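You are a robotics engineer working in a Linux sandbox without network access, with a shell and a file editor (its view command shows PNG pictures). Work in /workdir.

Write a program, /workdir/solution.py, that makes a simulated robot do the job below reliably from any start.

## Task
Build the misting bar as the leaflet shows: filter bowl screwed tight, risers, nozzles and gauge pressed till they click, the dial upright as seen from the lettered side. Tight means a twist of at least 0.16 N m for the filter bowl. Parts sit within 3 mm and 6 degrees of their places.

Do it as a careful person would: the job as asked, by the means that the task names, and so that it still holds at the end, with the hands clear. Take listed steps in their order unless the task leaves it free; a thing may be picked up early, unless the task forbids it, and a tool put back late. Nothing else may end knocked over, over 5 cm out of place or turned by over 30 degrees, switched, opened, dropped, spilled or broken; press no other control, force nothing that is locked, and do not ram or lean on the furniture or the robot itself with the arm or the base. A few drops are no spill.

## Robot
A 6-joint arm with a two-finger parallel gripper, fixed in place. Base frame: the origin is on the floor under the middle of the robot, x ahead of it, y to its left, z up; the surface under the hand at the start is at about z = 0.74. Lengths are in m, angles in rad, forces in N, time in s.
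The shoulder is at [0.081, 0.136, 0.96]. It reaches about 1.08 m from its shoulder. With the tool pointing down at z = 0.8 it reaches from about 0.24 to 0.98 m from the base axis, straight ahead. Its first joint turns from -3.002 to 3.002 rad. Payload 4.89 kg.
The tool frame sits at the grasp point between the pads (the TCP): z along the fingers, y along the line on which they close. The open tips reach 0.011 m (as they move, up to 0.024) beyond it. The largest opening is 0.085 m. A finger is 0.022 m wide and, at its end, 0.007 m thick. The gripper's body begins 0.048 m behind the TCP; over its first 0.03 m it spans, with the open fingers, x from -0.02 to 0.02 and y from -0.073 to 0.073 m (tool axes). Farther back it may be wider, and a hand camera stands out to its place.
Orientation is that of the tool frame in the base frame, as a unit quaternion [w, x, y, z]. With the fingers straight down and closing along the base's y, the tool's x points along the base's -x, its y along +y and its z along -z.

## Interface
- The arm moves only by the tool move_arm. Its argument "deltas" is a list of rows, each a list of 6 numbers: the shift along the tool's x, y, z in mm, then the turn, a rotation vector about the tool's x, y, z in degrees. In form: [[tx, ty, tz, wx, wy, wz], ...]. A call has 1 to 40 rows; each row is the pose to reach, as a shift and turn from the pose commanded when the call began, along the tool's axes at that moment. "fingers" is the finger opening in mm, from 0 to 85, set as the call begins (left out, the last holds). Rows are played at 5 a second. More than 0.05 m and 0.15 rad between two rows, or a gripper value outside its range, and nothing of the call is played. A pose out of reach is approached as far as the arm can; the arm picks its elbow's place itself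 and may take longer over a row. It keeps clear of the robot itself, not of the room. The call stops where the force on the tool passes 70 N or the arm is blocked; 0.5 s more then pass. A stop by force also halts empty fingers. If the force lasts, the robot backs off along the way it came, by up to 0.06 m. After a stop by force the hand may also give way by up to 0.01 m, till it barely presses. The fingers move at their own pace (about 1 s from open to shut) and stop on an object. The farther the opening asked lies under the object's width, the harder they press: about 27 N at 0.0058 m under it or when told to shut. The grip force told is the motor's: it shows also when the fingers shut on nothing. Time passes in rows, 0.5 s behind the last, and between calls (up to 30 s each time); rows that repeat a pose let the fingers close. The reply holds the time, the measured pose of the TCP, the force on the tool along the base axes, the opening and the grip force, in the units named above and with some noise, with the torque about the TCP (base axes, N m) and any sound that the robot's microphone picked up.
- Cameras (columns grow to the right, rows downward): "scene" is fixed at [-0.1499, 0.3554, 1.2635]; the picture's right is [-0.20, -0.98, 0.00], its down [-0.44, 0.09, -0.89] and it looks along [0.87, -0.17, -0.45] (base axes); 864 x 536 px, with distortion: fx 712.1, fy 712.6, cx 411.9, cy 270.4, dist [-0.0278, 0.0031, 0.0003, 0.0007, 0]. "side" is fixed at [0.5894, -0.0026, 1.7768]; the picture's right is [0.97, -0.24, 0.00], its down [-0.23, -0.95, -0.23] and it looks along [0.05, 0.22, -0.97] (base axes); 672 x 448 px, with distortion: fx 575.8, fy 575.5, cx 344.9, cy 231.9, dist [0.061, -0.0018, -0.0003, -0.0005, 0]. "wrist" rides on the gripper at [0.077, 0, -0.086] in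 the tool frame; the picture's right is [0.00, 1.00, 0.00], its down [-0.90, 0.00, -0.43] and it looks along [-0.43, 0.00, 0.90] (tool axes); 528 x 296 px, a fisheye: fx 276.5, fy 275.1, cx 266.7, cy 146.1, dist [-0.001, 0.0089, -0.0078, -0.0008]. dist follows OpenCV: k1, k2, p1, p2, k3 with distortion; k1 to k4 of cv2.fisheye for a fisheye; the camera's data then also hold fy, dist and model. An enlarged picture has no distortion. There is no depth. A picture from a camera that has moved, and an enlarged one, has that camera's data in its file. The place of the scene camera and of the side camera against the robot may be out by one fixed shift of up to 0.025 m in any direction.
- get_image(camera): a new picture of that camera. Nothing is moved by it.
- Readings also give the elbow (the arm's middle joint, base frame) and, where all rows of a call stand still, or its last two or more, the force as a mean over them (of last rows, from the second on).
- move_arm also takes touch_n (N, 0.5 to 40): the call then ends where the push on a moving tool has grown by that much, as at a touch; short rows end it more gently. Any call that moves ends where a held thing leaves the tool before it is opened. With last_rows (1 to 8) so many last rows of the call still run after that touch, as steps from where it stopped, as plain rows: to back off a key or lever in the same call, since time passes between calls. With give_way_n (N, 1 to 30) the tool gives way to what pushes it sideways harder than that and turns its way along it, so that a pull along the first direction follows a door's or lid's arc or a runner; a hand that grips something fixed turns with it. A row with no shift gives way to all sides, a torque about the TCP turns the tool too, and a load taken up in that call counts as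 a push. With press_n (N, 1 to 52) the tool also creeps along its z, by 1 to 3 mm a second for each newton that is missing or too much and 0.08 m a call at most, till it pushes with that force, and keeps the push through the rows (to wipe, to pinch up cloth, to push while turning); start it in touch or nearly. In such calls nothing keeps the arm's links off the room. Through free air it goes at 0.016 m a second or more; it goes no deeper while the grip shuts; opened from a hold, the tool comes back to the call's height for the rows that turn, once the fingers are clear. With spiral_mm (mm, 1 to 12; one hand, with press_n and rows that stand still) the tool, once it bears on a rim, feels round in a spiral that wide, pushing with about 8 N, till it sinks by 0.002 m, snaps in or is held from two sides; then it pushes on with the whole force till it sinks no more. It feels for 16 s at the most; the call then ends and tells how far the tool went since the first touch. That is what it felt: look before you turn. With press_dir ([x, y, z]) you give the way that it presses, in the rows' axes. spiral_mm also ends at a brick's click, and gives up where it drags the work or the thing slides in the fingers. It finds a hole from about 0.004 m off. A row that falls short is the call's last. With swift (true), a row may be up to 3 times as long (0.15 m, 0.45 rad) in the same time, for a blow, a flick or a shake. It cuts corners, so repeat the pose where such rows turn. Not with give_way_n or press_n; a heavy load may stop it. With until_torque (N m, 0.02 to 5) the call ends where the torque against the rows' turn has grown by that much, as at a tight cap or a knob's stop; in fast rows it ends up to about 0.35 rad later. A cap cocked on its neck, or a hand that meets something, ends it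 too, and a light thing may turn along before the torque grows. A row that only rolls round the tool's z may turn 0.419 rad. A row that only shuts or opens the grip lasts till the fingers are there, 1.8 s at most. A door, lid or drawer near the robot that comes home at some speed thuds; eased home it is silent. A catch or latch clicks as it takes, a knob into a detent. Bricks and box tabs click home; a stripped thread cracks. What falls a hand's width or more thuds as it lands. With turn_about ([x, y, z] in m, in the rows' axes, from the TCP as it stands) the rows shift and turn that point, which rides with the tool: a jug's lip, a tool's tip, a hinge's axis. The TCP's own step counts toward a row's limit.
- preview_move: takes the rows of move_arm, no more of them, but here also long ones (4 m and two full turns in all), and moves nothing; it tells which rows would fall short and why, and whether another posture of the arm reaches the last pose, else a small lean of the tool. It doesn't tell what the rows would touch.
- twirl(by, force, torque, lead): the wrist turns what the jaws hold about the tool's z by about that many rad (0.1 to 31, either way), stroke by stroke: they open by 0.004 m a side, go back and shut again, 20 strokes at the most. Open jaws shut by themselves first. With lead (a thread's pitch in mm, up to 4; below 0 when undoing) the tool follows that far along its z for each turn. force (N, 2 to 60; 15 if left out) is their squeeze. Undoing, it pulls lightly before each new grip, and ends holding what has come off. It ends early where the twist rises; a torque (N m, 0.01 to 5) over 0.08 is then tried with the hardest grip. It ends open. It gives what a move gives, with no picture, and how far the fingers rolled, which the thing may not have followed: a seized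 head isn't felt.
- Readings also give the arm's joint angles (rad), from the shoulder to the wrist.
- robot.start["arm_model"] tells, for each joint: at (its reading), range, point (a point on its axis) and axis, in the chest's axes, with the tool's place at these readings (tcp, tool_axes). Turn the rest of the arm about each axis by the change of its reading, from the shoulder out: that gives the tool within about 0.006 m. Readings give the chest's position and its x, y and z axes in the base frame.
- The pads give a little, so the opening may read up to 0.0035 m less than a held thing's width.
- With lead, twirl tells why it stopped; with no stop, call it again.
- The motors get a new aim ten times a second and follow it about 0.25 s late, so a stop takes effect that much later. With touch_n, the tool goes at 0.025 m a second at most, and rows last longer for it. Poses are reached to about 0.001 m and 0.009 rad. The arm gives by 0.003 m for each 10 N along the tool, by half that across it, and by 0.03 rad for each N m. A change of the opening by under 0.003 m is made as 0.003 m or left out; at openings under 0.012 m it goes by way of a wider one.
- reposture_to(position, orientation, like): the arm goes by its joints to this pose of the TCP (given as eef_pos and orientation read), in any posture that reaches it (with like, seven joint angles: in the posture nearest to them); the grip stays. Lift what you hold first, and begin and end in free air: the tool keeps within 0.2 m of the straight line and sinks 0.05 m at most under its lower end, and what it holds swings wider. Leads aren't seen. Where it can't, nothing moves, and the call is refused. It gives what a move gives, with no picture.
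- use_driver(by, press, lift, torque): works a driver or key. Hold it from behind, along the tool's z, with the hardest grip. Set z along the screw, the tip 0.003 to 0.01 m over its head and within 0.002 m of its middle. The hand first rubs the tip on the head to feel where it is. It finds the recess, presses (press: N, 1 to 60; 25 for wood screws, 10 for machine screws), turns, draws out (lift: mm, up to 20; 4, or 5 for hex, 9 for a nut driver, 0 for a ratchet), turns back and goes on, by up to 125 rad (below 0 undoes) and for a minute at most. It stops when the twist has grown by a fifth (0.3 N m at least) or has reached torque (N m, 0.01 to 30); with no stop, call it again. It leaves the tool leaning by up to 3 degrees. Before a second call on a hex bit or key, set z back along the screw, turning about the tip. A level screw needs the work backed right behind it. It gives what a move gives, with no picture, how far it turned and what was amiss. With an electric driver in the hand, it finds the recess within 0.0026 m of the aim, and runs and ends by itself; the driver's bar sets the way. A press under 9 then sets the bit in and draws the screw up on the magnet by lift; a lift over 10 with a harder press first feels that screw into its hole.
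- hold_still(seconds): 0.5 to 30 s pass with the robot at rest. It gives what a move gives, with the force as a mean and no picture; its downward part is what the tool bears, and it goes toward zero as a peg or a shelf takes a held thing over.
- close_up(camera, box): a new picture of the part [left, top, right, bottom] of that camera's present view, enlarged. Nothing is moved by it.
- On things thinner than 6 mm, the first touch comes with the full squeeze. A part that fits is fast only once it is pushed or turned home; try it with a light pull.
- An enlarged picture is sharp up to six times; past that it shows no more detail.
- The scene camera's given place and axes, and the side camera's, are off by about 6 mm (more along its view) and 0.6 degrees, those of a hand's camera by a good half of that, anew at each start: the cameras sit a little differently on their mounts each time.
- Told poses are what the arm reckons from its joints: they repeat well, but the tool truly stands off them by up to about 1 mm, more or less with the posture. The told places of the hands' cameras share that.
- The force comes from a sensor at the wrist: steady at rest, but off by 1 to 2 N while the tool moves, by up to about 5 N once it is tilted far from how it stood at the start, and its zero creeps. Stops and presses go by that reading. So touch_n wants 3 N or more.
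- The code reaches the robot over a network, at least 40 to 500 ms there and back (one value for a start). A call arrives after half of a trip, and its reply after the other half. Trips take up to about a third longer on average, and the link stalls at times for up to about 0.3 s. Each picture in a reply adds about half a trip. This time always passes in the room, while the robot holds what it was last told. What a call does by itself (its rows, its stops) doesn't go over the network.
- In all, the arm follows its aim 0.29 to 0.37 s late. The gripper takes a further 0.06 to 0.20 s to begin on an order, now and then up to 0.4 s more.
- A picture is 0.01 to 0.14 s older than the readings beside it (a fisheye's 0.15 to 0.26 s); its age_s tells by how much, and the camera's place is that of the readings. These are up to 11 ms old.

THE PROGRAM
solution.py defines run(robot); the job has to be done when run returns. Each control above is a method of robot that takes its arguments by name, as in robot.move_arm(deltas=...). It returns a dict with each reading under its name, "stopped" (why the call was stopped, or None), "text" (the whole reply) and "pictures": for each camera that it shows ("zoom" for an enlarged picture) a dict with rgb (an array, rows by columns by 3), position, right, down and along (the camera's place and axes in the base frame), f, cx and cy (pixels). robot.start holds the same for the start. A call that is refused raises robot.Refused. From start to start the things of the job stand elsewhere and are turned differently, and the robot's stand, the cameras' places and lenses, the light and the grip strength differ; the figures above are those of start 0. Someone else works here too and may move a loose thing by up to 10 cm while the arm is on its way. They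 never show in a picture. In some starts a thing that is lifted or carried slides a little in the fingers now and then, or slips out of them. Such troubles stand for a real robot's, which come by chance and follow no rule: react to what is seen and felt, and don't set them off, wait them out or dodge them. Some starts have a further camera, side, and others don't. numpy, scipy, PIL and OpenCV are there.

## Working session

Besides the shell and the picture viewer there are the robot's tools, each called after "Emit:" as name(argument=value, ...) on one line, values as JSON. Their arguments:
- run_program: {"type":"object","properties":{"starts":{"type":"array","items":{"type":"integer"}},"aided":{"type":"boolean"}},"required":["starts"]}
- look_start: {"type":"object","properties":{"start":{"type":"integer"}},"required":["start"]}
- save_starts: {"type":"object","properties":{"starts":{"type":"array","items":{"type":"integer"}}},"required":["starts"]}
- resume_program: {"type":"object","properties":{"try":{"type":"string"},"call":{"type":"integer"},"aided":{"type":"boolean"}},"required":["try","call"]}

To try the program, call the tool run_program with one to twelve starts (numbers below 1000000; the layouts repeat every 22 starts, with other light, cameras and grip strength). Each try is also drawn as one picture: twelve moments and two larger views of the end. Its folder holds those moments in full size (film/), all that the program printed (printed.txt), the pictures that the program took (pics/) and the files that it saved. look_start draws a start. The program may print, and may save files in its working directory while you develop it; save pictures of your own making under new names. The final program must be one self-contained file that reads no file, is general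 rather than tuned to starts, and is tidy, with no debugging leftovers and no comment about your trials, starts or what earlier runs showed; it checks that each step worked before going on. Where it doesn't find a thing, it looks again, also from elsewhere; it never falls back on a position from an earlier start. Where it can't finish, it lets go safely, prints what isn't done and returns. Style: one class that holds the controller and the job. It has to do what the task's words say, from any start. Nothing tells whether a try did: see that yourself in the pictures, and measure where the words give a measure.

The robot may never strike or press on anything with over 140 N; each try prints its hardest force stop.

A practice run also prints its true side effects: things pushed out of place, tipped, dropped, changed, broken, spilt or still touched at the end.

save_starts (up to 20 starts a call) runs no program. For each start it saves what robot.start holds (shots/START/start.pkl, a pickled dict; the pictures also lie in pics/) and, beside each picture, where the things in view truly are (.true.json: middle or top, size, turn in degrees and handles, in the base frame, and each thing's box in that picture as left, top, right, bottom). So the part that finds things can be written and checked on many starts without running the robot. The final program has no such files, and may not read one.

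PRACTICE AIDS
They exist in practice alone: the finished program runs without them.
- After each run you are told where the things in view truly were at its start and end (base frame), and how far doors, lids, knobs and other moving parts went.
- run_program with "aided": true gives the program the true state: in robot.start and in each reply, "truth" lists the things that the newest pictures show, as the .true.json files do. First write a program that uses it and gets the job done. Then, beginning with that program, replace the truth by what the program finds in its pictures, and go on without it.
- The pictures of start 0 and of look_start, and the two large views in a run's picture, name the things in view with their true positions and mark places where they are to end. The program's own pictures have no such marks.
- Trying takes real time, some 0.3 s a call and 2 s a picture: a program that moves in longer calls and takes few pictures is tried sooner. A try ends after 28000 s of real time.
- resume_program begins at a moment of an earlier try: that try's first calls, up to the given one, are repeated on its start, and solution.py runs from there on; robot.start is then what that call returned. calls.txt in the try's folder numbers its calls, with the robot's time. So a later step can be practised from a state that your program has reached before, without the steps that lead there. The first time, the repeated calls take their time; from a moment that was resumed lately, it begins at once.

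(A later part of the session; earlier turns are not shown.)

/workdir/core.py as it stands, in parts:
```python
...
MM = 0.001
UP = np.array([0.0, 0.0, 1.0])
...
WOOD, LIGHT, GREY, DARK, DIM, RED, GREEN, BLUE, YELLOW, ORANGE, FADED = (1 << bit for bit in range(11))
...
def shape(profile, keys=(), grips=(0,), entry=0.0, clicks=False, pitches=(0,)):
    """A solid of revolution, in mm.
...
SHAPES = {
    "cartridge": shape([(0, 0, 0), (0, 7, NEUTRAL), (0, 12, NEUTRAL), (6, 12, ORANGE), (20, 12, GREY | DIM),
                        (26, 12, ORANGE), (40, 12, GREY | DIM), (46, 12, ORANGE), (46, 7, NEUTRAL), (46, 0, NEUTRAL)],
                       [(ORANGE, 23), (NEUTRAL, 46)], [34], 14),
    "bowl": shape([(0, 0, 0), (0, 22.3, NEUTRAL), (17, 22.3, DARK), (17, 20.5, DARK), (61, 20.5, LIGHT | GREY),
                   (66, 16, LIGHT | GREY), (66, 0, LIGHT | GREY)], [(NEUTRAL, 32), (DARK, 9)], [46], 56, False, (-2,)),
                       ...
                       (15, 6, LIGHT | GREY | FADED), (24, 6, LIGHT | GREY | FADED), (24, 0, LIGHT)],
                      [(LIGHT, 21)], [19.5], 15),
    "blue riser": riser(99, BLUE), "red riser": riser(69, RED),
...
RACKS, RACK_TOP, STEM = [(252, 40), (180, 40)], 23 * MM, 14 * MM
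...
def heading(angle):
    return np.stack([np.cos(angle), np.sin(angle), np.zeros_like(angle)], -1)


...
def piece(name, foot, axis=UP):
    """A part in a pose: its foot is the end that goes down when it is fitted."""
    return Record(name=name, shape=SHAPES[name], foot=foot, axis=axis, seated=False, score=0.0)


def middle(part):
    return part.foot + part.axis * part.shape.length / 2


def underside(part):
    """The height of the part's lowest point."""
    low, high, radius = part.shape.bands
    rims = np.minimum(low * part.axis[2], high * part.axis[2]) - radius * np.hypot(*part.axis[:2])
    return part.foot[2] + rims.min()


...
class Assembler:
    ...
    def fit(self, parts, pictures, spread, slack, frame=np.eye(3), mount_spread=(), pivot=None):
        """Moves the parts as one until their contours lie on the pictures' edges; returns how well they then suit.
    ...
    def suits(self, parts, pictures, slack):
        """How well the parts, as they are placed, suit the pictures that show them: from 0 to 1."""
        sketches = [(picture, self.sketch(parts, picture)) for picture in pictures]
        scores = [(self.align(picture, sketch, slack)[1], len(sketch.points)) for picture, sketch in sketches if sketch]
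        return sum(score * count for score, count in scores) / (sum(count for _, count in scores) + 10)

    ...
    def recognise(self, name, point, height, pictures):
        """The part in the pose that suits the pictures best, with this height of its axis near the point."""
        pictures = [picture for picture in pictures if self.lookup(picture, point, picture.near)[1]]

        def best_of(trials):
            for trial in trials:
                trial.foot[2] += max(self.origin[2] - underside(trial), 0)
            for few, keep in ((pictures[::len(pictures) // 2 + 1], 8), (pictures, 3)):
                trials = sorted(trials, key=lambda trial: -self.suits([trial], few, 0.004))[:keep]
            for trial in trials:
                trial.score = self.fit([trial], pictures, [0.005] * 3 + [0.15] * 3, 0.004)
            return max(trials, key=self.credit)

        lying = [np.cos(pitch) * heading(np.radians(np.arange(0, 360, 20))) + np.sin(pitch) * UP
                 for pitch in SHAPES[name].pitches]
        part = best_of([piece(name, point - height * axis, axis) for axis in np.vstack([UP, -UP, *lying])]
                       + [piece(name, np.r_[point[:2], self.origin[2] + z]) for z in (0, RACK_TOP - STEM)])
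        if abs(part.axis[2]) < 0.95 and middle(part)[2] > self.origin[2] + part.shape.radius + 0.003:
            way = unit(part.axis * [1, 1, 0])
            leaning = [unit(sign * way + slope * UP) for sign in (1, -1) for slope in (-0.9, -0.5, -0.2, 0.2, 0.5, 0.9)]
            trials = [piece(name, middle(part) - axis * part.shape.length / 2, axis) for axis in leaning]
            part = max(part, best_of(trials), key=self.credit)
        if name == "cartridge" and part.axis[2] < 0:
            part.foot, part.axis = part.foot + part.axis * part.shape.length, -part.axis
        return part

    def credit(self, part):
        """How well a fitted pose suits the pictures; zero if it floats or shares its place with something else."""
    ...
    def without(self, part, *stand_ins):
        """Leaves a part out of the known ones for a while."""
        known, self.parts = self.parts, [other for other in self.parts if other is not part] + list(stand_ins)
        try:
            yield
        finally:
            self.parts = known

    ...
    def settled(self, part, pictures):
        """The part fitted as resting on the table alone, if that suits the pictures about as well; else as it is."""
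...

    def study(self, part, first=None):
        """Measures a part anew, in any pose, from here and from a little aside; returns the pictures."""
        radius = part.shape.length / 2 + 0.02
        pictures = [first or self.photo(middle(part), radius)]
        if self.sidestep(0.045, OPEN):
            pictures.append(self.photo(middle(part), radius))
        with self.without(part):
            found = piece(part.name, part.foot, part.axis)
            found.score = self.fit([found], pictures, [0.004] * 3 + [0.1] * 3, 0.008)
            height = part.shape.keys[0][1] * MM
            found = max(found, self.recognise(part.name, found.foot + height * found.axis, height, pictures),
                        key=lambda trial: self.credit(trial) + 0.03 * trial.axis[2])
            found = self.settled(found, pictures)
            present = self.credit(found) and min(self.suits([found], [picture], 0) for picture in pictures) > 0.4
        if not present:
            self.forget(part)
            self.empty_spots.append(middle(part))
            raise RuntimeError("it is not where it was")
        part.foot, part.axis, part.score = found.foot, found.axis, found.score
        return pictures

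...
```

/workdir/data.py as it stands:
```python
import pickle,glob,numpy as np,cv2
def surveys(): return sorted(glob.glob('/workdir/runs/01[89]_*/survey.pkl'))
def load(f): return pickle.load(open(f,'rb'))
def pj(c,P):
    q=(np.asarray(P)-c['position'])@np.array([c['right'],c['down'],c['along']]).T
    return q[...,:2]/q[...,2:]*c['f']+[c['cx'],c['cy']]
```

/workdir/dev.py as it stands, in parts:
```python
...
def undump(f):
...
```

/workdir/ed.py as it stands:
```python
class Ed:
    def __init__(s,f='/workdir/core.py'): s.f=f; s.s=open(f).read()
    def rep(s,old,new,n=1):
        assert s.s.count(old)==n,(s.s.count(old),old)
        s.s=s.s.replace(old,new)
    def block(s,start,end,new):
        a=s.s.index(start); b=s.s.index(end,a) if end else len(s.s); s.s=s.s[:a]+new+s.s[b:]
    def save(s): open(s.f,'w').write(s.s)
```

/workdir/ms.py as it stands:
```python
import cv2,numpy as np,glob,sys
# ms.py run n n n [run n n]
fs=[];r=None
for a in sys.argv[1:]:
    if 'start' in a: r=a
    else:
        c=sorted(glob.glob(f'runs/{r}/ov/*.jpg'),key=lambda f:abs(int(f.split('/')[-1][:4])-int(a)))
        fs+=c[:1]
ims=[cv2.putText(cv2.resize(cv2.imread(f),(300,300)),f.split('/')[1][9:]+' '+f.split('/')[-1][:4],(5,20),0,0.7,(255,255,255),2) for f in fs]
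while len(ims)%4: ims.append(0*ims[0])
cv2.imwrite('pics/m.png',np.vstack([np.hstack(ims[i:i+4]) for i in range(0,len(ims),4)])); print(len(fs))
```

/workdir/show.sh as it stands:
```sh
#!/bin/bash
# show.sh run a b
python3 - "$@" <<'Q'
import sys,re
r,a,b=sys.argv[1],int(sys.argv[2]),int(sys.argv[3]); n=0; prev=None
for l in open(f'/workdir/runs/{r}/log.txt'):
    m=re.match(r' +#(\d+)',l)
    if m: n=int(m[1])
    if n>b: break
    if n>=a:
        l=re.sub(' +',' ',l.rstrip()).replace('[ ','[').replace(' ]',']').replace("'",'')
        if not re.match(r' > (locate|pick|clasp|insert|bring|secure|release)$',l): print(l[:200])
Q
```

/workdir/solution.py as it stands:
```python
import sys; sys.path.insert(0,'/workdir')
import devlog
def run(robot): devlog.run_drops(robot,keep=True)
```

```bash
cd /workdir; export OMP_NUM_THREADS=1; python3 - <<'P'
from ed import Ed
e=Ed()
e.rep('''        def best_of(trials):
            for trial in trials:
                trial.foot[2] += max(self.origin[2] - underside(trial), 0)
            for few, keep in ((pictures[::len(pictures) // 2 + 1], 8), (pictures, 3)):''','''        def best_of(trials, count):
            for trial in trials:
                trial.foot[2] += max(self.origin[2] - underside(trial), 0)
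            for few, keep in ((pictures[::len(pictures) // 2 + 1], 8), (pictures, count)):''')
e.block("        lying = [np.cos(pitch)","        if abs(part.axis[2]) < 0.95 and middle",'''        standing = [piece(name, np.r_[point[:2], self.origin[2] + z]) for z in (0, RACK_TOP - STEM)]
        standing += [piece(name, point - height * axis, axis) for axis in (UP, -UP)]
        lying = [piece(name, point - height * axis, axis) for pitch in SHAPES[name].pitches
                 for axis in np.cos(pitch) * heading(np.radians(np.arange(0, 360, 20))) + np.sin(pitch) * UP]
        part = max(best_of(standing, 2), best_of(lying, 3), key=self.credit)
''')
e.rep("part = max(part, best_of(trials), key=self.credit)","part = max(part, best_of(trials, 3), key=self.credit)")
e.rep("[(LIGHT, 21)], [19.5], 15),","[(LIGHT, 21)], [19.5], 15, False, (0, 12)),")
e.rep('''    def study(self, part, first=None):''','''    def measure(self, part, pictures):
        """The pose, near the part's supposed one but turned in any way, that close pictures show."""
        found, height = piece(part.name, part.foot, part.axis), part.shape.keys[0][1] * MM
        found.score = self.fit([found], pictures, [0.004] * 3 + [0.1] * 3, 0.008)
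        for _ in range(3):
            found = max(found, self.recognise(part.name, found.foot + height * found.axis, height, pictures),
                        key=lambda trial: self.credit(trial) + 0.03 * trial.axis[2])
            if not 0.3 < found.score < 0.6:
                break
        return self.settled(found, pictures)

    def study(self, part, first=None):''')
e.block('''            found = piece(part.name, part.foot, part.axis)
            found.score = self.fit([found], pictures, [0.004] * 3 + [0.1] * 3, 0.008)
            height''',"            present = self.credit",'''            found = self.measure(part, pictures)
''')
e.save()
P
cat > t_meas.py <<'P'
from dev import *
import glob,sys,pickle
from multiprocessing import Pool
def one(f):
    try: A,pics,part,before,tr=undump(f)
    except Exception as e: return
    if tr is None or np.linalg.norm(middle(tr)-middle(before))>0.03: return
    t=time.process_time()
    with A.without(part):
        q=A.measure(before,pics); ok=bool(A.credit(q) and min(A.suits([q],[P],0) for P in pics)>0.4)
    E=lambda q:[np.linalg.norm(middle(q)-middle(tr))*1e3,np.degrees(abs(np.arccos(np.clip(q.axis[2],-1,1))-np.arccos(tr.axis[2]))),q.score]
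    return part.name,f,ok,E(part),E(q),time.process_time()-t
if __name__=='__main__':
    fs=sorted(sum([glob.glob(f'runs/{r}/ov/*study.pkl') for r in sys.argv[1:]],[]))
    R=[r for r in Pool(2).map(one,fs,1) if r]
    np.set_printoptions(precision=2,suppress=True); print(len(R),np.mean([r[5] for r in R]))
    for r in R:
        if not r[2] or max(r[3][0],r[4][0])>3.5 or max(r[3][1],r[4][1])>6 and r[0]!='cartridge': print(r[0],r[1][5:-10],r[2],'old',np.array(r[3]),'new',np.array(r[4]))
P
time python3 t_meas.py '047*'
```

```text
186 0.7002502100645163
blue riser 047_start401/ov/0337 False old [3.7  0.35 0.45] new [25.31 39.56  0.43]
blue riser 047_start401/ov/0349 True old [42.13 89.99  0.55] new [42.   89.99  0.58]
strainer 047_start401/ov/0553 True old [10.59  3.14  0.53] new [1.52 0.   0.68]
strainer 047_start401/ov/0560 True old [13.38  4.44  0.54] new [13.38  4.44  0.54]
blue riser 047_start403/ov/0343 False old [12.74 10.73  0.5 ] new [37.1  59.25  0.46]
blue riser 047_start403/ov/0355 True old [10.53  8.91  0.56] new [10.53  8.91  0.56]
blue riser 047_start403/ov/0359 True old [3.99 5.5  0.82] new [3.99 5.5  0.82]
green nozzle 047_start403/ov/0686 True old [ 2.2  46.01  0.61] new [ 2.2  46.01  0.61]
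real	1m17.928s
user	2m25.727s
sys	0m1.784s
```

```bash
cd /workdir; rm pics/m.png; python3 ms.py 047_start401 335 337 347 349 047_start403 341 343 353 355 357 359 684 686; ./show.sh 047_start401 330 375 | grep study;  ./show.sh 047_start403 340 365 | grep study; ./show.sh 047_start403 684 720 | grep -v 'fingers: 85' | cut -c1-170
```

```text
12
 study blue riser foot[-135.8 -96.2 4.7] ax[1. 0. -0.01] sc0.45 err[-0.6 1.9 -3.1] 99d
 study blue riser foot[-82.5 -96.3 -0.1] ax[-0. -0. 1.] sc0.55 err[3.1 1.8 42.] 90d
 study blue riser foot[-82.5 -96.3 -0.1] ax[-0. -0. 1.] sc0.55 err[3.1 1.8 42.] 90d
 study blue riser foot[-134.9 -104.3 7.5] ax[0.99 0.15 0.] sc0.92 err[-0.4 1.3 0.] 90d
 study blue riser foot[-118.5 -87.8 10.4] ax[0.09 0.95 0.31] sc0.50 err[1.3 12.6 -0.8] 130d
 study blue riser foot[-120.7 -91.6 16.3] ax[0.11 0.93 0.34] sc0.56 err[-0.1 8.3 6.5] 129d
 study blue riser foot[-121.7 -95.4 9.2] ax[0.11 0.91 0.4] sc0.82 err[-0.7 3.3 2.2] 126d
 study green nozzle foot[-283.1 19. 10.5] ax[-0.28 0.96 0.] sc0.61 err[-0.1 0. -2.2] 134d
 plan merit 0.18 phi -75 tilt 15 open 36 0.1s
 #687 t1479 n3 {fingers: 35.6} [-287.1 34.2 86.9] F [-0.5 -0.6 -0.2] Tz 0.01 w 35.2
 #688 t1482 n12 {touch_n: 6.0} [-287.9 34.8 27.7] F [-0.4 0.5 -0.2] Tz 0.01 w 35.2
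 #689 t1483 n1 {fingers: 0.0} [-287.9 34.7 27.3] F [-0.2 0.4 0.2] Tz -0.01 w 21.8
 #690 t1486 n10 {touch_n: 8.0} [-288. 34.7 62.] F [-0.6 0.5 -0.8] Tz -0.03 w 21.8
 #691 t1492 n24 [-51.2 -11.4 197.6] F [0.3 -0.3 2.] Tz 0.07 w 21.8
 grip green nozzle foot[-43.1 3.3 181.3] ax[-0. -0. 1.] sc0.61 was err[1.1 2.1 1.6] 44d moved [0. 0. 0.] phi -74.9 err[1.1 2.1 1.6] 44d | still 0.68 best 0.76 err[3.4 7.4
 #693 t1494 n3 {touch_n: 7.0} [-51.3 -11.4 185.5] F [-0.3 0. 1.3] Tz -0.02 w 21.8
 #694 t1496 n10 {touch_n: 5.0} [-51.6 -11.6 182.3] F [-0.3 -0.5 2.8] Tz 0.0 w 21.8 STOP 4: touch
 #695 t1497 n5 {press_n: 7.0} [-51.5 -11.5 182.] F [-0.8 -1.7 6.6] Tz 0.06 w 21.8
 #696 t1514 n5 {press_n: 7.0, spiral_mm: 4.0} [-51.7 -11.4 181.9] F [0.5 -1.7 8.2] Tz 0.06 w 21.1 {the tool went since the first touch: [-0.0003, 0.0002, -0.0001]}
 #697 t1531 n5 {press_n: 7.0, spiral_mm: 3.0} [-55. -11.4 181.4] F [0.9 -2.1 7.4] Tz -0.02 w 21.1 {the tool went since the first touch: [-0.0033, -0.0001, -0.0003]}
 #698 t1534 n10 {touch_n: 8.0} [-54.9 -11. 213.8] F [0.4 -1.6 1.1] Tz 0.13 w 21.1
 ! insert it does not go in
 > back_off
 > set_aside
 > lay_down
 #699 t1541 n25 [-262.5 -2.6 52.6] F [-0.6 0.5 0.8] Tz -0.01 w 21.1
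 grip green nozzle foot[-275. 8.1 35.9] ax[0.76 -0.65 -0.] sc0.61 was err[0.7 -0.2 -1.9] 135d moved [0. 0. 0.] phi -74.9 err[0.7 -0.2 -1.9] 135d | still 0.64 best 0.69 er
 #701 t1545 n15 {touch_n: 3.0} [-262.9 -3.1 27.2] F [0.1 -0.3 0.8] Tz -0.04 w 21.1 STOP 15: touch
 #702 t1546 n1 {fingers: 31.6} [-262.9 -3.1 27.2] F [-0.3 -0.3 0.5] Tz -0.04 w 31.7
 #703 t1548 n4 [-263.4 -3.2 87.] F [-0.7 -0.2 -0.3] Tz -0.06 w 31.4
 register 0.49
REMEASURE [0.6 0.6 -0.] 0.47 truth (array([0.9, -4.5]), 0.0, np.float64(1.75)) 13
 plan merit 0.19 phi -60 tilt 30 open 36 0.1s
 study green nozzle foot[-273.9 3.6 22.7] ax[0.6 -0.42 -0.68] sc0.91 err[0.4 -0.2 -0.3] 90d
 plan merit 0.73 phi -105 tilt 28 open 36 VIA green nozzle foot[-263.8 12.1 10.8] ax[-0.01 -1. 0.] sc0.00 0.1s
 #712 t1569 n3 {fingers: 35.6} [-260.1 -6.1 89.7] F [-1.1 0.5 0.9] Tz -0.03 w 35.8
 #713 t1572 n12 {touch_n: 6.0} [-260. -5.9 30.5] F [-0.6 0. 1.9] Tz -0.01 w 35.8
 #714 t1574 n1 {fingers: 0.0} [-260. -5.9 30.4] F [-0.6 0.2 1.9] Tz 0.0 w 21.1
 #715 t1576 n10 {touch_n: 8.0} [-260.3 -6.2 65.] F [-0.2 1.1 0.7] Tz 0.03 w 21.1
 > lay_down
 #716 t1580 n11 [-259.6 5. 52.4] F [-0.8 -0.1 0.2] Tz 0.03 w 21.1
 grip green nozzle foot[-263.9 12.2 35.9] ax[-0.01 -1. -0.] sc0.91 was err[0.2 -1.4 0.2] 161d moved [0. 0. 0.] phi -105.2 err[0.2 -1.4 0.2] 161d | still 0.85 best 0.85 er
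 #718 t1584 n15 {touch_n: 3.0} [-259.7 5.1 29.2] F [-0.3 0.9 1.7] Tz 0.04 w 21.1 STOP 15: touch
 #719 t1585 n1 {fingers: 31.6} [-259.9 5. 29.7] F [-1.4 0.6 3.5] Tz 0.04 w 31.4
 #720 t1587 n5 [-259.7 4.9 89.] F [-1.2 0.5 -0.1] Tz 0.02 w 31.4
 plan merit 0.24 phi 60 tilt 30 open 36 0.1s
```

View /workdir/pics/m.png

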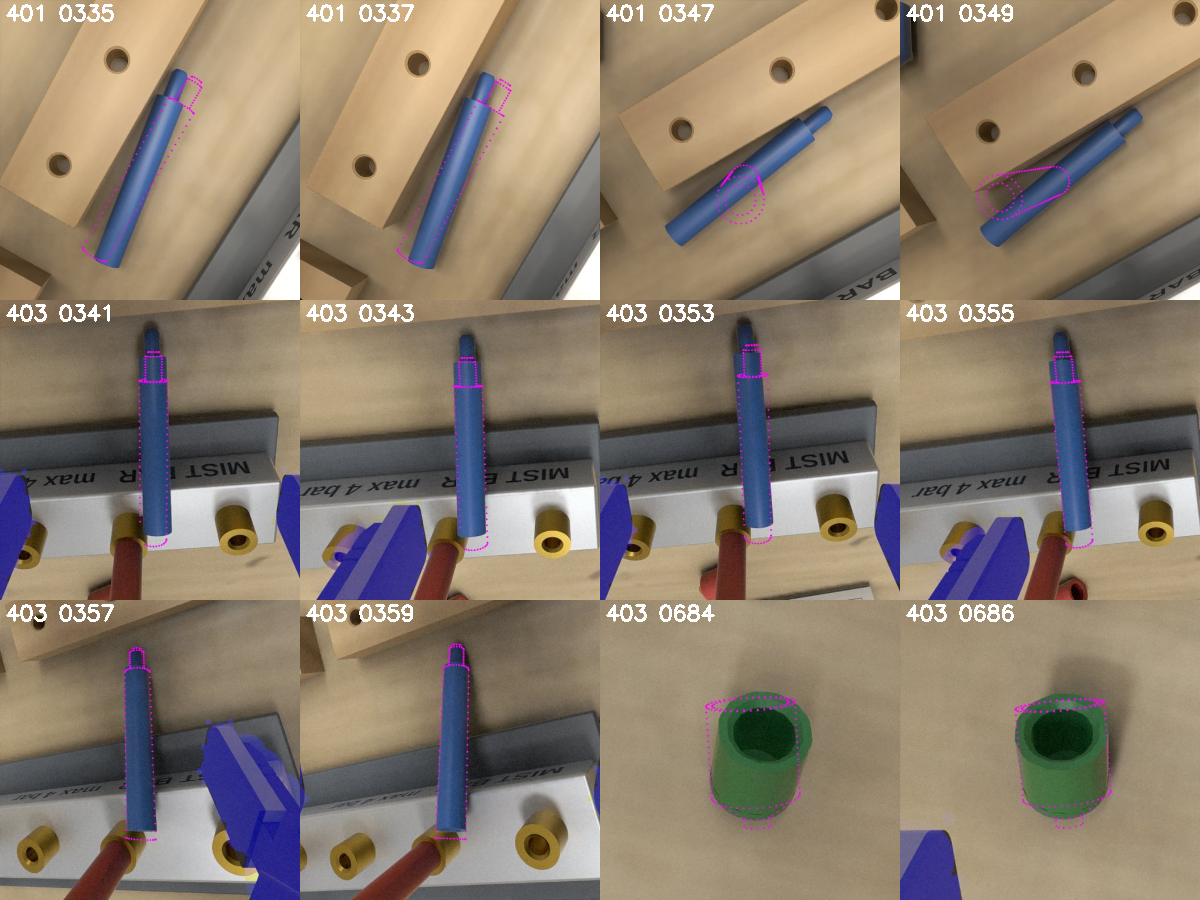

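```bash
cd /workdir; ls; wc -l core.py; cat mk.sh
```

```text
__pycache__
base.py
common.py
core.py
core_v1.py
core_v2.py
core_v3.py
core_v4.py
core_v5.py
core_v6.py
core_v7.py
core_v8.py
core_v9.py
data.py
dev.py
devlog.py
e1.py
e2.py
e3.py
ed.py
edit1.py
edit2.py
kin.py
lg.sh
mk.sh
mont.py
ms.py
new_tail.py
pics
reg.pkl
runs
shots
show.sh
sm.sh
solution.py
solution_044.py
start0
t_a.py
t_b.py
t_bias.py
t_block.py
t_cal.py
t_col.py
t_col2.py
t_det.py
t_drop.py
t_face.py
t_fd.py
t_fd2.py
t_fd3.py
t_find.py
t_grip.py
t_grip2.py
t_meas.py
t_noz.py
t_plan.py
t_prof.py
t_q.py
t_reg.py
t_reg2.py
t_roll.py
t_seat.py
t_set.py
t_st.py
t_study.py
t_v.py
t_x.py
vis0.py
1753 core.py
#!/bin/bash
# mk.sh final | dev
cd /workdir
if [ "$1" = final ]; then grep -v '# DEV' core.py > solution.py; python3 -m py_compile solution.py && md5sum solution.py
else printf '%s\n' "import sys; sys.path.insert(0,'/workdir')" "import devlog" "def run(robot): devlog.run(robot,keep=True)" > solution.py; fi
```

```bash
cd /workdir; sed -n 1,420p core.py
```

```text
"""Builds the misting bar of the leaflet with one arm and its hand camera."""
from contextlib import contextmanager
from itertools import product
from types import SimpleNamespace as Record

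import cv2
import numpy as np
from scipy import ndimage, stats
from scipy.spatial.transform import Rotation

MM = 0.001
UP = np.array([0.0, 0.0, 1.0])
TABLE_Z = 0.74

# The arm and the hand.
SHOULDER = np.array([0.06, 0.0, 0.96])
UPPER_ARM, FOREARM, WRIST_1, WRIST_2, HAND = 0.425, 0.392, 0.134, 0.100, 0.2421
JOINT_LOW = np.array([-1.85, -0.3, 0.30, -1.0, 0.42, -2.9])
JOINT_HIGH = np.array([2.0, 1.70, 2.50, 4.0, 2.50, 2.9])
LENS = np.array([0.077, 0.0, -0.086])
LENS_AXES = np.array([[0.0, 1.0, 0.0], [-0.9026, 0.0, -0.4304], [-0.4304, 0.0, 0.9026]])
OPEN = 0.085

# Colour classes of pixels, as bits.
WOOD, LIGHT, GREY, DARK, DIM, RED, GREEN, BLUE, YELLOW, ORANGE, FADED = (1 << bit for bit in range(11))
NEUTRAL = LIGHT | GREY | DARK
COLOURS = {"blue": BLUE, "red": RED, "green": GREEN, "yellow": YELLOW}
KIT = ([f"{colour} {kind}" for kind in ("riser", "nozzle") for colour in COLOURS]
       + ["cartridge", "gauge", "bowl"] + 4 * ["strainer"])


def shape(profile, keys=(), grips=(0,), entry=0.0, clicks=False, pitches=(0,)):
    """A solid of revolution, in mm.

    profile: rows of height, radius and the colours of the band that ends there.
    keys: colours by which it is spotted, each with the height of that patch's middle.
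    grips: the heights at which it may be held, the best first. entry: how far it slides onto its seat.
    pitches: the slopes of its axis, in degrees, at which it can lie on the table.
    """
    h, r, paint = np.array(profile, float).T
    stack = np.array([h[:-1], h[1:], np.maximum(r[:-1], r[1:])])[:, np.diff(h) > 0] * MM
    starts = np.flatnonzero(np.diff(stack[2], prepend=0))
    bands = np.array([stack[0, starts], np.r_[stack[0, starts[1:]], stack[1, -1]], stack[2, starts]])
    return Record(h=h * MM, r=r * MM, paint=paint.astype(int), length=h.max() * MM, radius=r.max() * MM, bands=bands,
                  keys=keys, grips=np.array(grips) * MM, girth=2 * np.interp(grips[0], h, r) * MM, entry=entry * MM,
                  clicks=clicks, pitches=np.radians(pitches))


def riser(length, colour):
    return shape([(0, 0, 0), (0, 2.7, colour), (2, 4, colour), (14, 4, colour), (14, 7, colour), (length, 7, colour),
                  (length, 4.5, colour), (length, 0, 0)], [(colour, length / 2 + 7)],
                 [length - 14, length / 2 + 7, 26], 14, True)


def nozzle(colour):
    return shape([(0, 0, 0), (0, 9.3, colour | DARK), (0, 10.8, colour), (22.8, 10.8, colour), (27.6, 4, colour),
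                  (27.6, 3.3, 0), (30.2, 3.3, YELLOW | DIM), (30.2, 0, YELLOW | DIM)], [(colour, 12)], [12], 20, True)


SHAPES = {
    "cartridge": shape([(0, 0, 0), (0, 7, NEUTRAL), (0, 12, NEUTRAL), (6, 12, ORANGE), (20, 12, GREY | DIM),
                        (26, 12, ORANGE), (40, 12, GREY | DIM), (46, 12, ORANGE), (46, 7, NEUTRAL), (46, 0, NEUTRAL)],
                       [(ORANGE, 23), (NEUTRAL, 46)], [34], 14),
    "bowl": shape([(0, 0, 0), (0, 22.3, NEUTRAL), (17, 22.3, DARK), (17, 20.5, DARK), (61, 20.5, LIGHT | GREY),
                   (66, 16, LIGHT | GREY), (66, 0, LIGHT | GREY)], [(NEUTRAL, 32), (DARK, 9)], [46], 56, False, (-2,)),
    "gauge": shape([(0, 0, 0), (0, 3, 0), (1.5, 4, 0), (14, 4, YELLOW | DIM), (14, 7, 0), (22, 7, YELLOW | DIM),
                    (22, 20, DARK | GREY), (41, 20, DARK | GREY | DIM), (42, 18.2, 0), (42, 0, LIGHT | GREY)],
                   [(NEUTRAL, 31), (LIGHT, 42), (YELLOW, 15)], [32], 14, True, (0, 38)),
    "strainer": shape([(0, 0, 0), (0, 2.4, NEUTRAL | DIM), (1, 3.2, 0), (15, 3.2, NEUTRAL | DIM | FADED),
                       (15, 6, LIGHT | GREY | FADED), (24, 6, LIGHT | GREY | FADED), (24, 0, LIGHT)],
                      [(LIGHT, 21)], [19.5], 15, False, (0, 12)),
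    "blue riser": riser(99, BLUE), "red riser": riser(69, RED),
    "green riser": riser(114, GREEN), "yellow riser": riser(84, YELLOW),
    **{name + " nozzle": nozzle(colour) for name, colour in COLOURS.items()},
    "port": shape([(0, 0, 0), (0, 9.2, 0), (16, 9.2, YELLOW), (16, 0, YELLOW)]),
    "spigot": shape([(0, 0, 0), (0, 16.8, 0), (9, 16.8, DARK), (9, 4.9, DARK), (21, 4.9, DARK), (24, 3, DARK),
                     (24, 0, DARK)]),
}

# The manifold in its own frame: x runs to the spigot, the lettered side faces -y.
PORTS = np.array([-152.5, -97.5, -42.5, 12.5, 70.5]) * MM
SPIGOT, BAR_TOP = 134.5 * MM, 36 * MM
BODY = np.array([[(-182.5, -45, 0), (167.5, 45, 8)], [(-176.5, -21, 0), (161.5, 21, 36)],
                 [(160, -6, 17), (182.5, 6, 29)]]) * MM
RACKS, RACK_TOP, STEM = [(252, 40), (180, 40)], 23 * MM, 14 * MM

# The map of the bench, in the frame that the manifold had when it was first measured.
MAP_CORNER, MAP_SIZE, CELL = np.array([-0.66, -0.45]), np.array([1.2, 0.9]), 3 * MM
MAP_X, MAP_Y = (corner + CELL * np.arange(round(side / CELL)) for corner, side in zip(MAP_CORNER, MAP_SIZE))
CLUTTER_TOP, LEAFLET_SLOPE = 0.3, 1.9

# Views of the survey: the spot looked at, the lean of the line of sight, and the roll of the wrist.
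SURVEY = [((0.0, 0.0), (0.0, -0.5), 0.0), ((0.22, 0.05), (0.1, 0.1), 1.5), ((0.22, -0.05), (-0.6, 0.1), 1.5),
          ((0.2, 0.0), (-0.1, -0.7), 0.0), ((0.0, -0.1), (0.0, 0.4), -1.5), ((0.0, 0.05), (-0.1, 0.0), -1.5),
          ((-0.1, -0.05), (0.6, -0.1), 0.0), ((-0.3, 0.0), (0.1, -0.7), 1.5), ((-0.3, 0.1), (0.0, 0.0), 1.5),
          ((-0.3, -0.1), (0.0, 0.4), 0.0), ((-0.25, -0.05), (-0.6, 0.0), 0.0)]

# The leaflet's steps, each with its parts, their places along the manifold and their heights over it.
RISERS = sorted((SHAPES[f"{colour} riser"].length + 2 * MM, colour, x) for colour, x in zip(COLOURS, PORTS))
STEPS = [[("cartridge", SPIGOT, 10 * MM)], [("bowl", SPIGOT, 0.0)], [("gauge", PORTS[4], 2 * MM)],
         [(f"{colour} riser", x, 2 * MM) for _, colour, x in RISERS],
         [("strainer", x, top - 15 * MM) for top, _, x in RISERS],
         [(f"{colour} nozzle", x, top - 11 * MM) for top, colour, x in RISERS]]
NEEDLE = np.radians(225)
THREAD_DEPTH, THREAD_ANGLE, TIGHT = 6 * MM, 6 * np.pi, 0.2
HOVER, LIFT = 0.06, 0.035
AZIMUTHS = np.radians(np.arange(0, 360, 15))


def unit(v):
    return v / np.linalg.norm(v, axis=-1, keepdims=True)


def dot(a, b):
    return np.sum(a * b, axis=-1)


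def turn(rotation_vector):
    return Rotation.from_rotvec(rotation_vector).as_matrix()


def heading(angle):
    return np.stack([np.cos(angle), np.sin(angle), np.zeros_like(angle)], -1)


def across(axis):
    """Two unit vectors at right angles to the axis and to each other."""
    first = unit(np.cross(axis, UP if abs(axis[2]) < 0.9 else [1.0, 0.0, 0.0]))
    return first, np.cross(axis, first)


def piece(name, foot, axis=UP):
    """A part in a pose: its foot is the end that goes down when it is fitted."""
    return Record(name=name, shape=SHAPES[name], foot=foot, axis=axis, seated=False, score=0.0)


def middle(part):
    return part.foot + part.axis * part.shape.length / 2


def underside(part):
    """The height of the part's lowest point."""
    low, high, radius = part.shape.bands
    rims = np.minimum(low * part.axis[2], high * part.axis[2]) - radius * np.hypot(*part.axis[:2])
    return part.foot[2] + rims.min()


def nearest(part, point):
    """The point of the part's axis that lies nearest to the given one."""
    return part.foot + part.axis * ((point - part.foot) @ part.axis)


def outside(excess):
    """Signed distance to a box, from how far each coordinate lies beyond its faces."""
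    return np.linalg.norm(np.maximum(excess, 0), axis=-1) + np.minimum(excess.max(axis=-1), 0)


class Assembler:
    def __init__(self, robot):
        self.robot = robot
        self.lens = robot.start["pictures"]["wrist"]
        self.mount = np.zeros(6)
        self.origin, self.axes = TABLE_Z * UP, np.eye(3)
        self.bar, self.disturbed, self.screwed = Record(origin=self.origin, axes=self.axes), False, 0.0
        self.steps = [[piece(name, self.bench(x, 0, BAR_TOP + z)) for name, x, z in step] for step in STEPS]
        self.table_end, self.table_front = 0.25, -0.2
        self.clutter, self.distances = None, None
        self.held, self.grip, self.clicked = None, None, False
        self.wood, self.tare = None, np.zeros(6)
        self.last_seen, self.empty_spots, self.stops, self.dead_ends = None, [], [], []
        self.body, self.fittings, self.racks, self.parts = [], [], [], []
        self.note(robot.start)
        self.aim = self.p, self.R

    # ---- kinematics ----

    @staticmethod
    def links(q):
        """Joint positions and the tool pose for rows of joint angles."""
        out, left = heading(q[:, 0]), heading(q[:, 0] + np.pi / 2)

        def lean(angle):
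            return np.sin(angle)[:, None] * out + np.cos(angle)[:, None] * UP

        pitch = q[:, 1] + q[:, 2] - q[:, 3]
        elbow = SHOULDER + UPPER_ARM * lean(q[:, 1])
        wrist0 = elbow + FOREARM * lean(q[:, 1] + q[:, 2])
        wrist1 = wrist0 + WRIST_1 * left
        ahead = lean(pitch + np.pi / 2)
        wrist2 = wrist1 + WRIST_2 * ahead
        z = np.cos(q[:, 4:5]) * left + np.sin(q[:, 4:5]) * lean(pitch + np.pi)
        x = -np.cos(q[:, 5:]) * ahead - np.sin(q[:, 5:]) * np.cross(z, ahead)
        return Record(left=left, ahead=ahead, elbow=elbow, wrist0=wrist0, wrist1=wrist1, wrist2=wrist2,
                      p=wrist2 + HAND * z, R=np.stack([x, np.cross(z, x), z], -1))

    @staticmethod
    def joints(p, R):
        """Joint angles for rows of tool poses; NaN where the arm cannot reach."""
        x, z = R[:, :, 0], R[:, :, 2]
        wrist = p - HAND * z - SHOULDER
        with np.errstate(invalid="ignore"):
            pan = np.arctan2(wrist[:, 1], wrist[:, 0]) - np.arcsin(WRIST_1 / np.hypot(wrist[:, 0], wrist[:, 1]))
            pan = (pan + np.pi) % (2 * np.pi) - np.pi
            out, left = heading(pan), heading(pan + np.pi / 2)
            pitch = np.arctan2(-dot(z, out), -z[:, 2])
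            ahead = np.cos(pitch)[:, None] * out - np.sin(pitch)[:, None] * UP
            wrist = wrist - WRIST_2 * ahead
            far, high = dot(wrist, out), wrist[:, 2]
            bend = np.arccos((far ** 2 + high ** 2 - UPPER_ARM ** 2 - FOREARM ** 2) / (2 * UPPER_ARM * FOREARM))
            lift = np.arctan2(far, high) - np.arctan2(FOREARM * np.sin(bend), UPPER_ARM + FOREARM * np.cos(bend))
            roll = np.arctan2(-dot(x, np.cross(z, ahead)), -dot(x, ahead))
            return np.stack([pan, lift, bend, lift + bend - pitch, np.arccos(dot(z, left)), roll], -1)

    @staticmethod
    def tip(width):
        """How far the fingertips reach beyond the TCP at this opening."""
        return 0.024 - 0.057 * (1 - np.cos(np.arcsin(width / 0.114 - 0.103)))

    # ---- collisions ----

    def hand_spheres(self, width):
        """The hand as rows of x, y, z and radius in the tool frame."""
        finger = [(x, y, 0, 0) for x in (-11, 0, 11) for y in (0, 7.5)] + [(x, 0, -6, 0) for x in (-11, 11)]
        finger += [(x, 4, z, 4) for x in (-7, 0, 7) for z in (-4, -12, -20, -29)]
        finger += [(x, y, z, r) for x in (-6, 6) for y, z, r in ((9, -11, 5), (9, -20, 6), (9, -30, 6), (11, -42, 9),
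                                                                 (21, -52, 10))]
        finger = np.array(finger) * MM + [0, width / 2, self.tip(width), 0]
        knuckle = np.array([0, 0.046 + 0.008 * np.sqrt(width / OPEN), -0.078, 0.018])
        side = np.vstack([finger, knuckle, (knuckle + finger[-1] * [0, 1, 1, 1.6]) / 2])
        body = np.array([(0, 0, -75, 30), (0, 0, -105, 43), (0, 0, -135, 43), (83, 0, -99, 26), (55, 0, -115, 18),
                         (-50, 0, -110, 27)]) * MM
        return np.vstack([side, side * [1, -1, 1, 1], body])

    def solids(self, points, skip=(), reach=0.002):
        """Distance from points to the manifold, the racks and the parts, up to the given reach."""
        flat = points.reshape(-1, 3)
        x, y, z = columns = np.ascontiguousarray(flat.T)
        gap = np.full(len(flat), reach)
        things = self.body + self.racks + [part for part in self.fittings + self.parts
                                           if not any(part is other for other in skip)]
        if not len(flat) or not things:
            return gap.reshape(points.shape[:-1])
        centres, halves = np.array([(thing.middle, np.abs(thing.axes) @ thing.half) if hasattr(thing, "half") else (
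            middle(thing), np.abs(thing.axis) * thing.shape.length / 2 + thing.shape.radius)
            for thing in things]).transpose(1, 0, 2)
        lows, highs = centres - halves - reach, centres + halves + reach
        for k in np.flatnonzero(np.all((lows < columns.max(axis=1)) & (highs > columns.min(axis=1)), axis=1)):
            thing, low, high = things[k], lows[k], highs[k]
            close = np.flatnonzero((z < high[2]) & (x > low[0]) & (x < high[0]) & (y > low[1]) & (y < high[1]))
            if len(close):
                gap[close] = np.minimum(gap[close], self.gap_to(thing, flat[close]))
        return gap.reshape(points.shape[:-1])

    @staticmethod
    def gap_to(thing, points):
        """Distance from points to a box, or to a part, which is taken as a stack of cylinders."""
        if hasattr(thing, "half"):
            return outside(np.abs((points - thing.middle) @ thing.axes) - thing.half)
        offset = points - thing.foot
        height = offset @ thing.axis
        aside = np.sqrt(np.maximum(dot(offset, offset) - height ** 2, 0))
        gap = np.inf
        for low, high, radius in thing.shape.bands.T:
            beyond, beside = np.maximum(low - height, height - high), aside - radius
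            gap = np.minimum(gap, np.where((beyond > 0) & (beside > 0), np.hypot(beyond, beside),
                                           np.maximum(beyond, beside)))
        return gap

    def room(self, points):
        """Distance from points to the wall at the table's end and to the other things that stand on the table."""
        local = (points - self.origin) @ self.axes
        gap = self.table_end - local[..., 0]
        if self.distances is None:
            return np.minimum(gap, local[..., 2] - CLUTTER_TOP + 0.02)
        index = (local - np.r_[MAP_CORNER, 0])[..., ::-1] / (2 * CELL)
        cell = np.clip(np.rint(index), 0, np.array(self.distances.shape) - 1).astype(int)
        beyond = np.linalg.norm(index - cell, axis=-1) * 2 * CELL
        mapped = self.distances[cell[..., 0], cell[..., 1], cell[..., 2]]
        return np.minimum(gap, np.where(beyond > 2 * CELL, np.hypot(mapped, beyond), mapped))

    def clearance(self, q, width, skip=(), reach=0.03, laden=False):
        """Least gap between the robot, with what it holds if laden, and its surroundings, for rows of joint angles.

        The table's height is known so well that a gap to it counts for more than it measures.
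        """
        gap = np.full(len(q), -1.0)
        valid = np.all(np.isfinite(q), axis=1)
        arm = self.links(q[valid])
        hand = self.hand_spheres(width)
        if laden:
            skin = self.samples(piece(self.held.name, self.grip.foot, self.grip.axis), LENS)[::3, :3]
            hand = np.vstack([hand, np.column_stack([skin, np.full(len(skin), MM)])])
        centres = [arm.elbow, arm.elbow + 0.14 * arm.left, (arm.elbow + arm.wrist0) / 2,
                   arm.wrist0 - 0.02 * arm.left, arm.wrist0 + 0.06 * arm.left, arm.wrist1 - 0.015 * arm.ahead,
                   arm.wrist2 - 0.015 * arm.R[:, :, 2], arm.wrist2 + 0.06 * arm.R[:, :, 2]]
        radii = np.r_[hand[:, 3], 0.085, 0.085, 0.06, 0.07, 0.06, 0.07, 0.07, 0.05]
        points = np.concatenate([arm.p[:, None] + hand[:, :3] @ arm.R.transpose(0, 2, 1), np.stack(centres, 1)], 1)
        gaps = np.minimum(self.room(points) - radii - 0.004, 2.5 * (points[..., 2] - TABLE_Z - radii))
        for group in (radii <= 0.01, radii > 0.01):
            near = self.solids(points[:, group], skip, reach + radii[group].max()) - radii[group]
            gaps[:, group] = np.minimum(gaps[:, group], near)
        gap[valid] = np.minimum(gaps.min(axis=1), reach)
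        return gap

    def postures(self, p, R):
        """Like joints, but also NaN outside the joint ranges that keep the arm off its own body."""
        q = self.joints(p, R)
        q[~np.all((q > JOINT_LOW) & (q < JOINT_HIGH), axis=1) | (q[:, 1] < self.least_lift(q[:, 0]))] = np.nan
        return q

    @staticmethod
    def least_lift(pan):
        """How far back the upper arm may lean, at this angle of the first joint, without meeting the body."""
        return 0.4 * pan - 0.7

    # ---- moving ----

    def call(self, control, **arguments):
        try:
            return getattr(self.robot, control)(**arguments)
        except self.robot.Refused as refusal:
            raise RuntimeError(f"the robot refused: {refusal}") from refusal

    def note(self, reply):
        self.p = np.array(reply["eef_pos"], float)
        self.R = Rotation.from_quat(np.roll(reply["orientation"], -1)).as_matrix()
        self.q = np.delete(reply["joint angles"], 2)
        self.width = float(np.clip(reply["gripper_width"], 0, OPEN))
        self.load = np.r_[reply["force"], reply["torque"]] - self.tare
        self.clicked |= "snap" in str(reply.get("heard")) or "click" in str(reply.get("heard"))
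        if self.held:
            self.held.foot, self.held.axis = self.p + self.R @ self.grip.foot, self.R @ self.grip.axis
        return reply

    def play(self, p, R, **options):
        """Sends rows of tool poses to the arm; True if they were played to their end.

        Rows count from the pose last commanded, which is estimated from what was asked and what was reached.
        """
        for first in range(0, len(p), 40):
            asked_p, asked_R = p[first:first + 40], R[first:first + 40]
            shifts = (asked_p - self.aim[0]) @ self.aim[1] / MM
            turns = Rotation.from_matrix(self.aim[1].T @ asked_R).as_rotvec(degrees=True)
            reply = self.note(self.call("move_arm", deltas=np.hstack([shifts, turns]).tolist(), **options))
            short = reply["stopped"] or any(key.startswith("out of reach") for key in reply)
            lost = short or "press_n" in options or np.linalg.norm(self.p - asked_p[-1]) > 0.002
            self.aim = self.blend(asked_p[-1], asked_R[-1], self.p, self.R, 1.0 if lost else 0.3)
            if self.held and (self.width < 0.003 or "left the" in str(reply["stopped"])):
                self.forget(self.held)
                raise RuntimeError("it slipped out of the fingers")
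            if short:
                return False
        return True

    @staticmethod
    def blend(p0, R0, p1, R1, share):
        """The poses at this share of the way from one pose to another."""
        return p0 + share * (p1 - p0), turn(share * Rotation.from_matrix(R1 @ R0.T).as_rotvec()) @ R0

    def line(self, p, R, step):
        """Poses along the straight line from the present one, without that."""
        swing = Rotation.from_matrix(R @ self.aim[1].T).magnitude()
        count = int(max(np.linalg.norm(p - self.aim[0]) / step, swing / 0.1)) + 1
        return self.blend(*self.aim, p, R, np.arange(1, count + 1)[:, None] / count)

    def follow(self, path, **options):
        """Plays a finely sampled joint path in as few rows as the arm accepts, and lets the arm settle."""
        arm = self.links(path)
        rows, (p, R), stride = [], self.aim, 0.028 if self.held else 0.044
        for k in range(1, len(path)):
            if np.linalg.norm(arm.p[k] - p) > stride or np.trace(R.T @ arm.R[k]) < 1 + 2 * np.cos(0.135):
                rows.append(k - 1)
                p, R = arm.p[k - 1], arm.R[k - 1]
        rows += [len(path) - 1] * 2
        return self.play(arm.p[rows], arm.R[rows], **options)

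    @staticmethod
    def between(stops):
        """A joint path through the given postures."""
        legs = [np.linspace(a, b, int(np.abs(b - a) @ [1, 1, 1, 0.5, 0.5, 0.5] / 0.012) + 2)
                for a, b in zip(stops, stops[1:])]
        return np.vstack(legs)

    def raised(self, q, rise):
        """Postures that lift the tool from q, drawing it in where the arm would not reach."""
        arm = self.links(q[None])
        share = np.linspace(0, 1, 5)[1:, None]
        for pull in (0.0, 0.4, 1.0, -0.4):
            way = UP + pull * unit((SHOULDER - arm.p[0]) * [1, 1, 0])
            stops = self.postures(arm.p + share * rise * way, np.repeat(arm.R, len(share), 0))
            if np.all(np.isfinite(stops)):
                return list(stops)
        return []

    def routes(self, start, goal):
        """Joint paths between two postures, from the lowest to the highest."""
        levels = self.links(np.array([start, goal])).p[:, 2] - TABLE_Z
        heights = np.array([0, 0.06, 0.09, 0.12, 0.16, 0.2, 0.24] if self.held else [0, 0.12, 0.2])
        rises = np.maximum(heights[:, None] - levels, 0)
        pairs = set(product(*rises.T)) if self.held else set(map(tuple, rises))
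        pairs = [(*pair, False) for pair in sorted(pairs, key=lambda pair: np.sum((levels + pair) ** 2))]
        pairs += [(*np.maximum(height - levels, 0), tuck) for tuck in (False, True) for height in (0.28, 0.38)]
        for up, down, tuck in pairs:
            tucked = [np.array([q[0], max(self.least_lift(q[0]), -0.1), 1.8, 1.9, np.pi / 2, q[5]])
                      for q in (start, goal) if tuck]
            yield self.between([start] + self.raised(start, up) + tucked + self.raised(goal, down)[::-1] + [goal])

    def travel(self, goal, width):
        """Takes the arm to a posture along a path that keeps clear of everything known; True if it got there.

        Where the arm is stopped, it goes a little way back, and later paths avoid that posture.
        """
        def worth(gap):
            return gap - 0.7 * np.maximum(gap - 0.005, 0)

        start = self.joints(self.p[None], self.R[None])[0]
        best, best_path = -np.inf, None
        for path in self.routes(start if np.all(np.isfinite(start)) else self.q, goal):
            gaps = self.clearance(path[::2], max(width, self.width), [self.held], laden=bool(self.held))
            p = self.links(path[::2]).p
```

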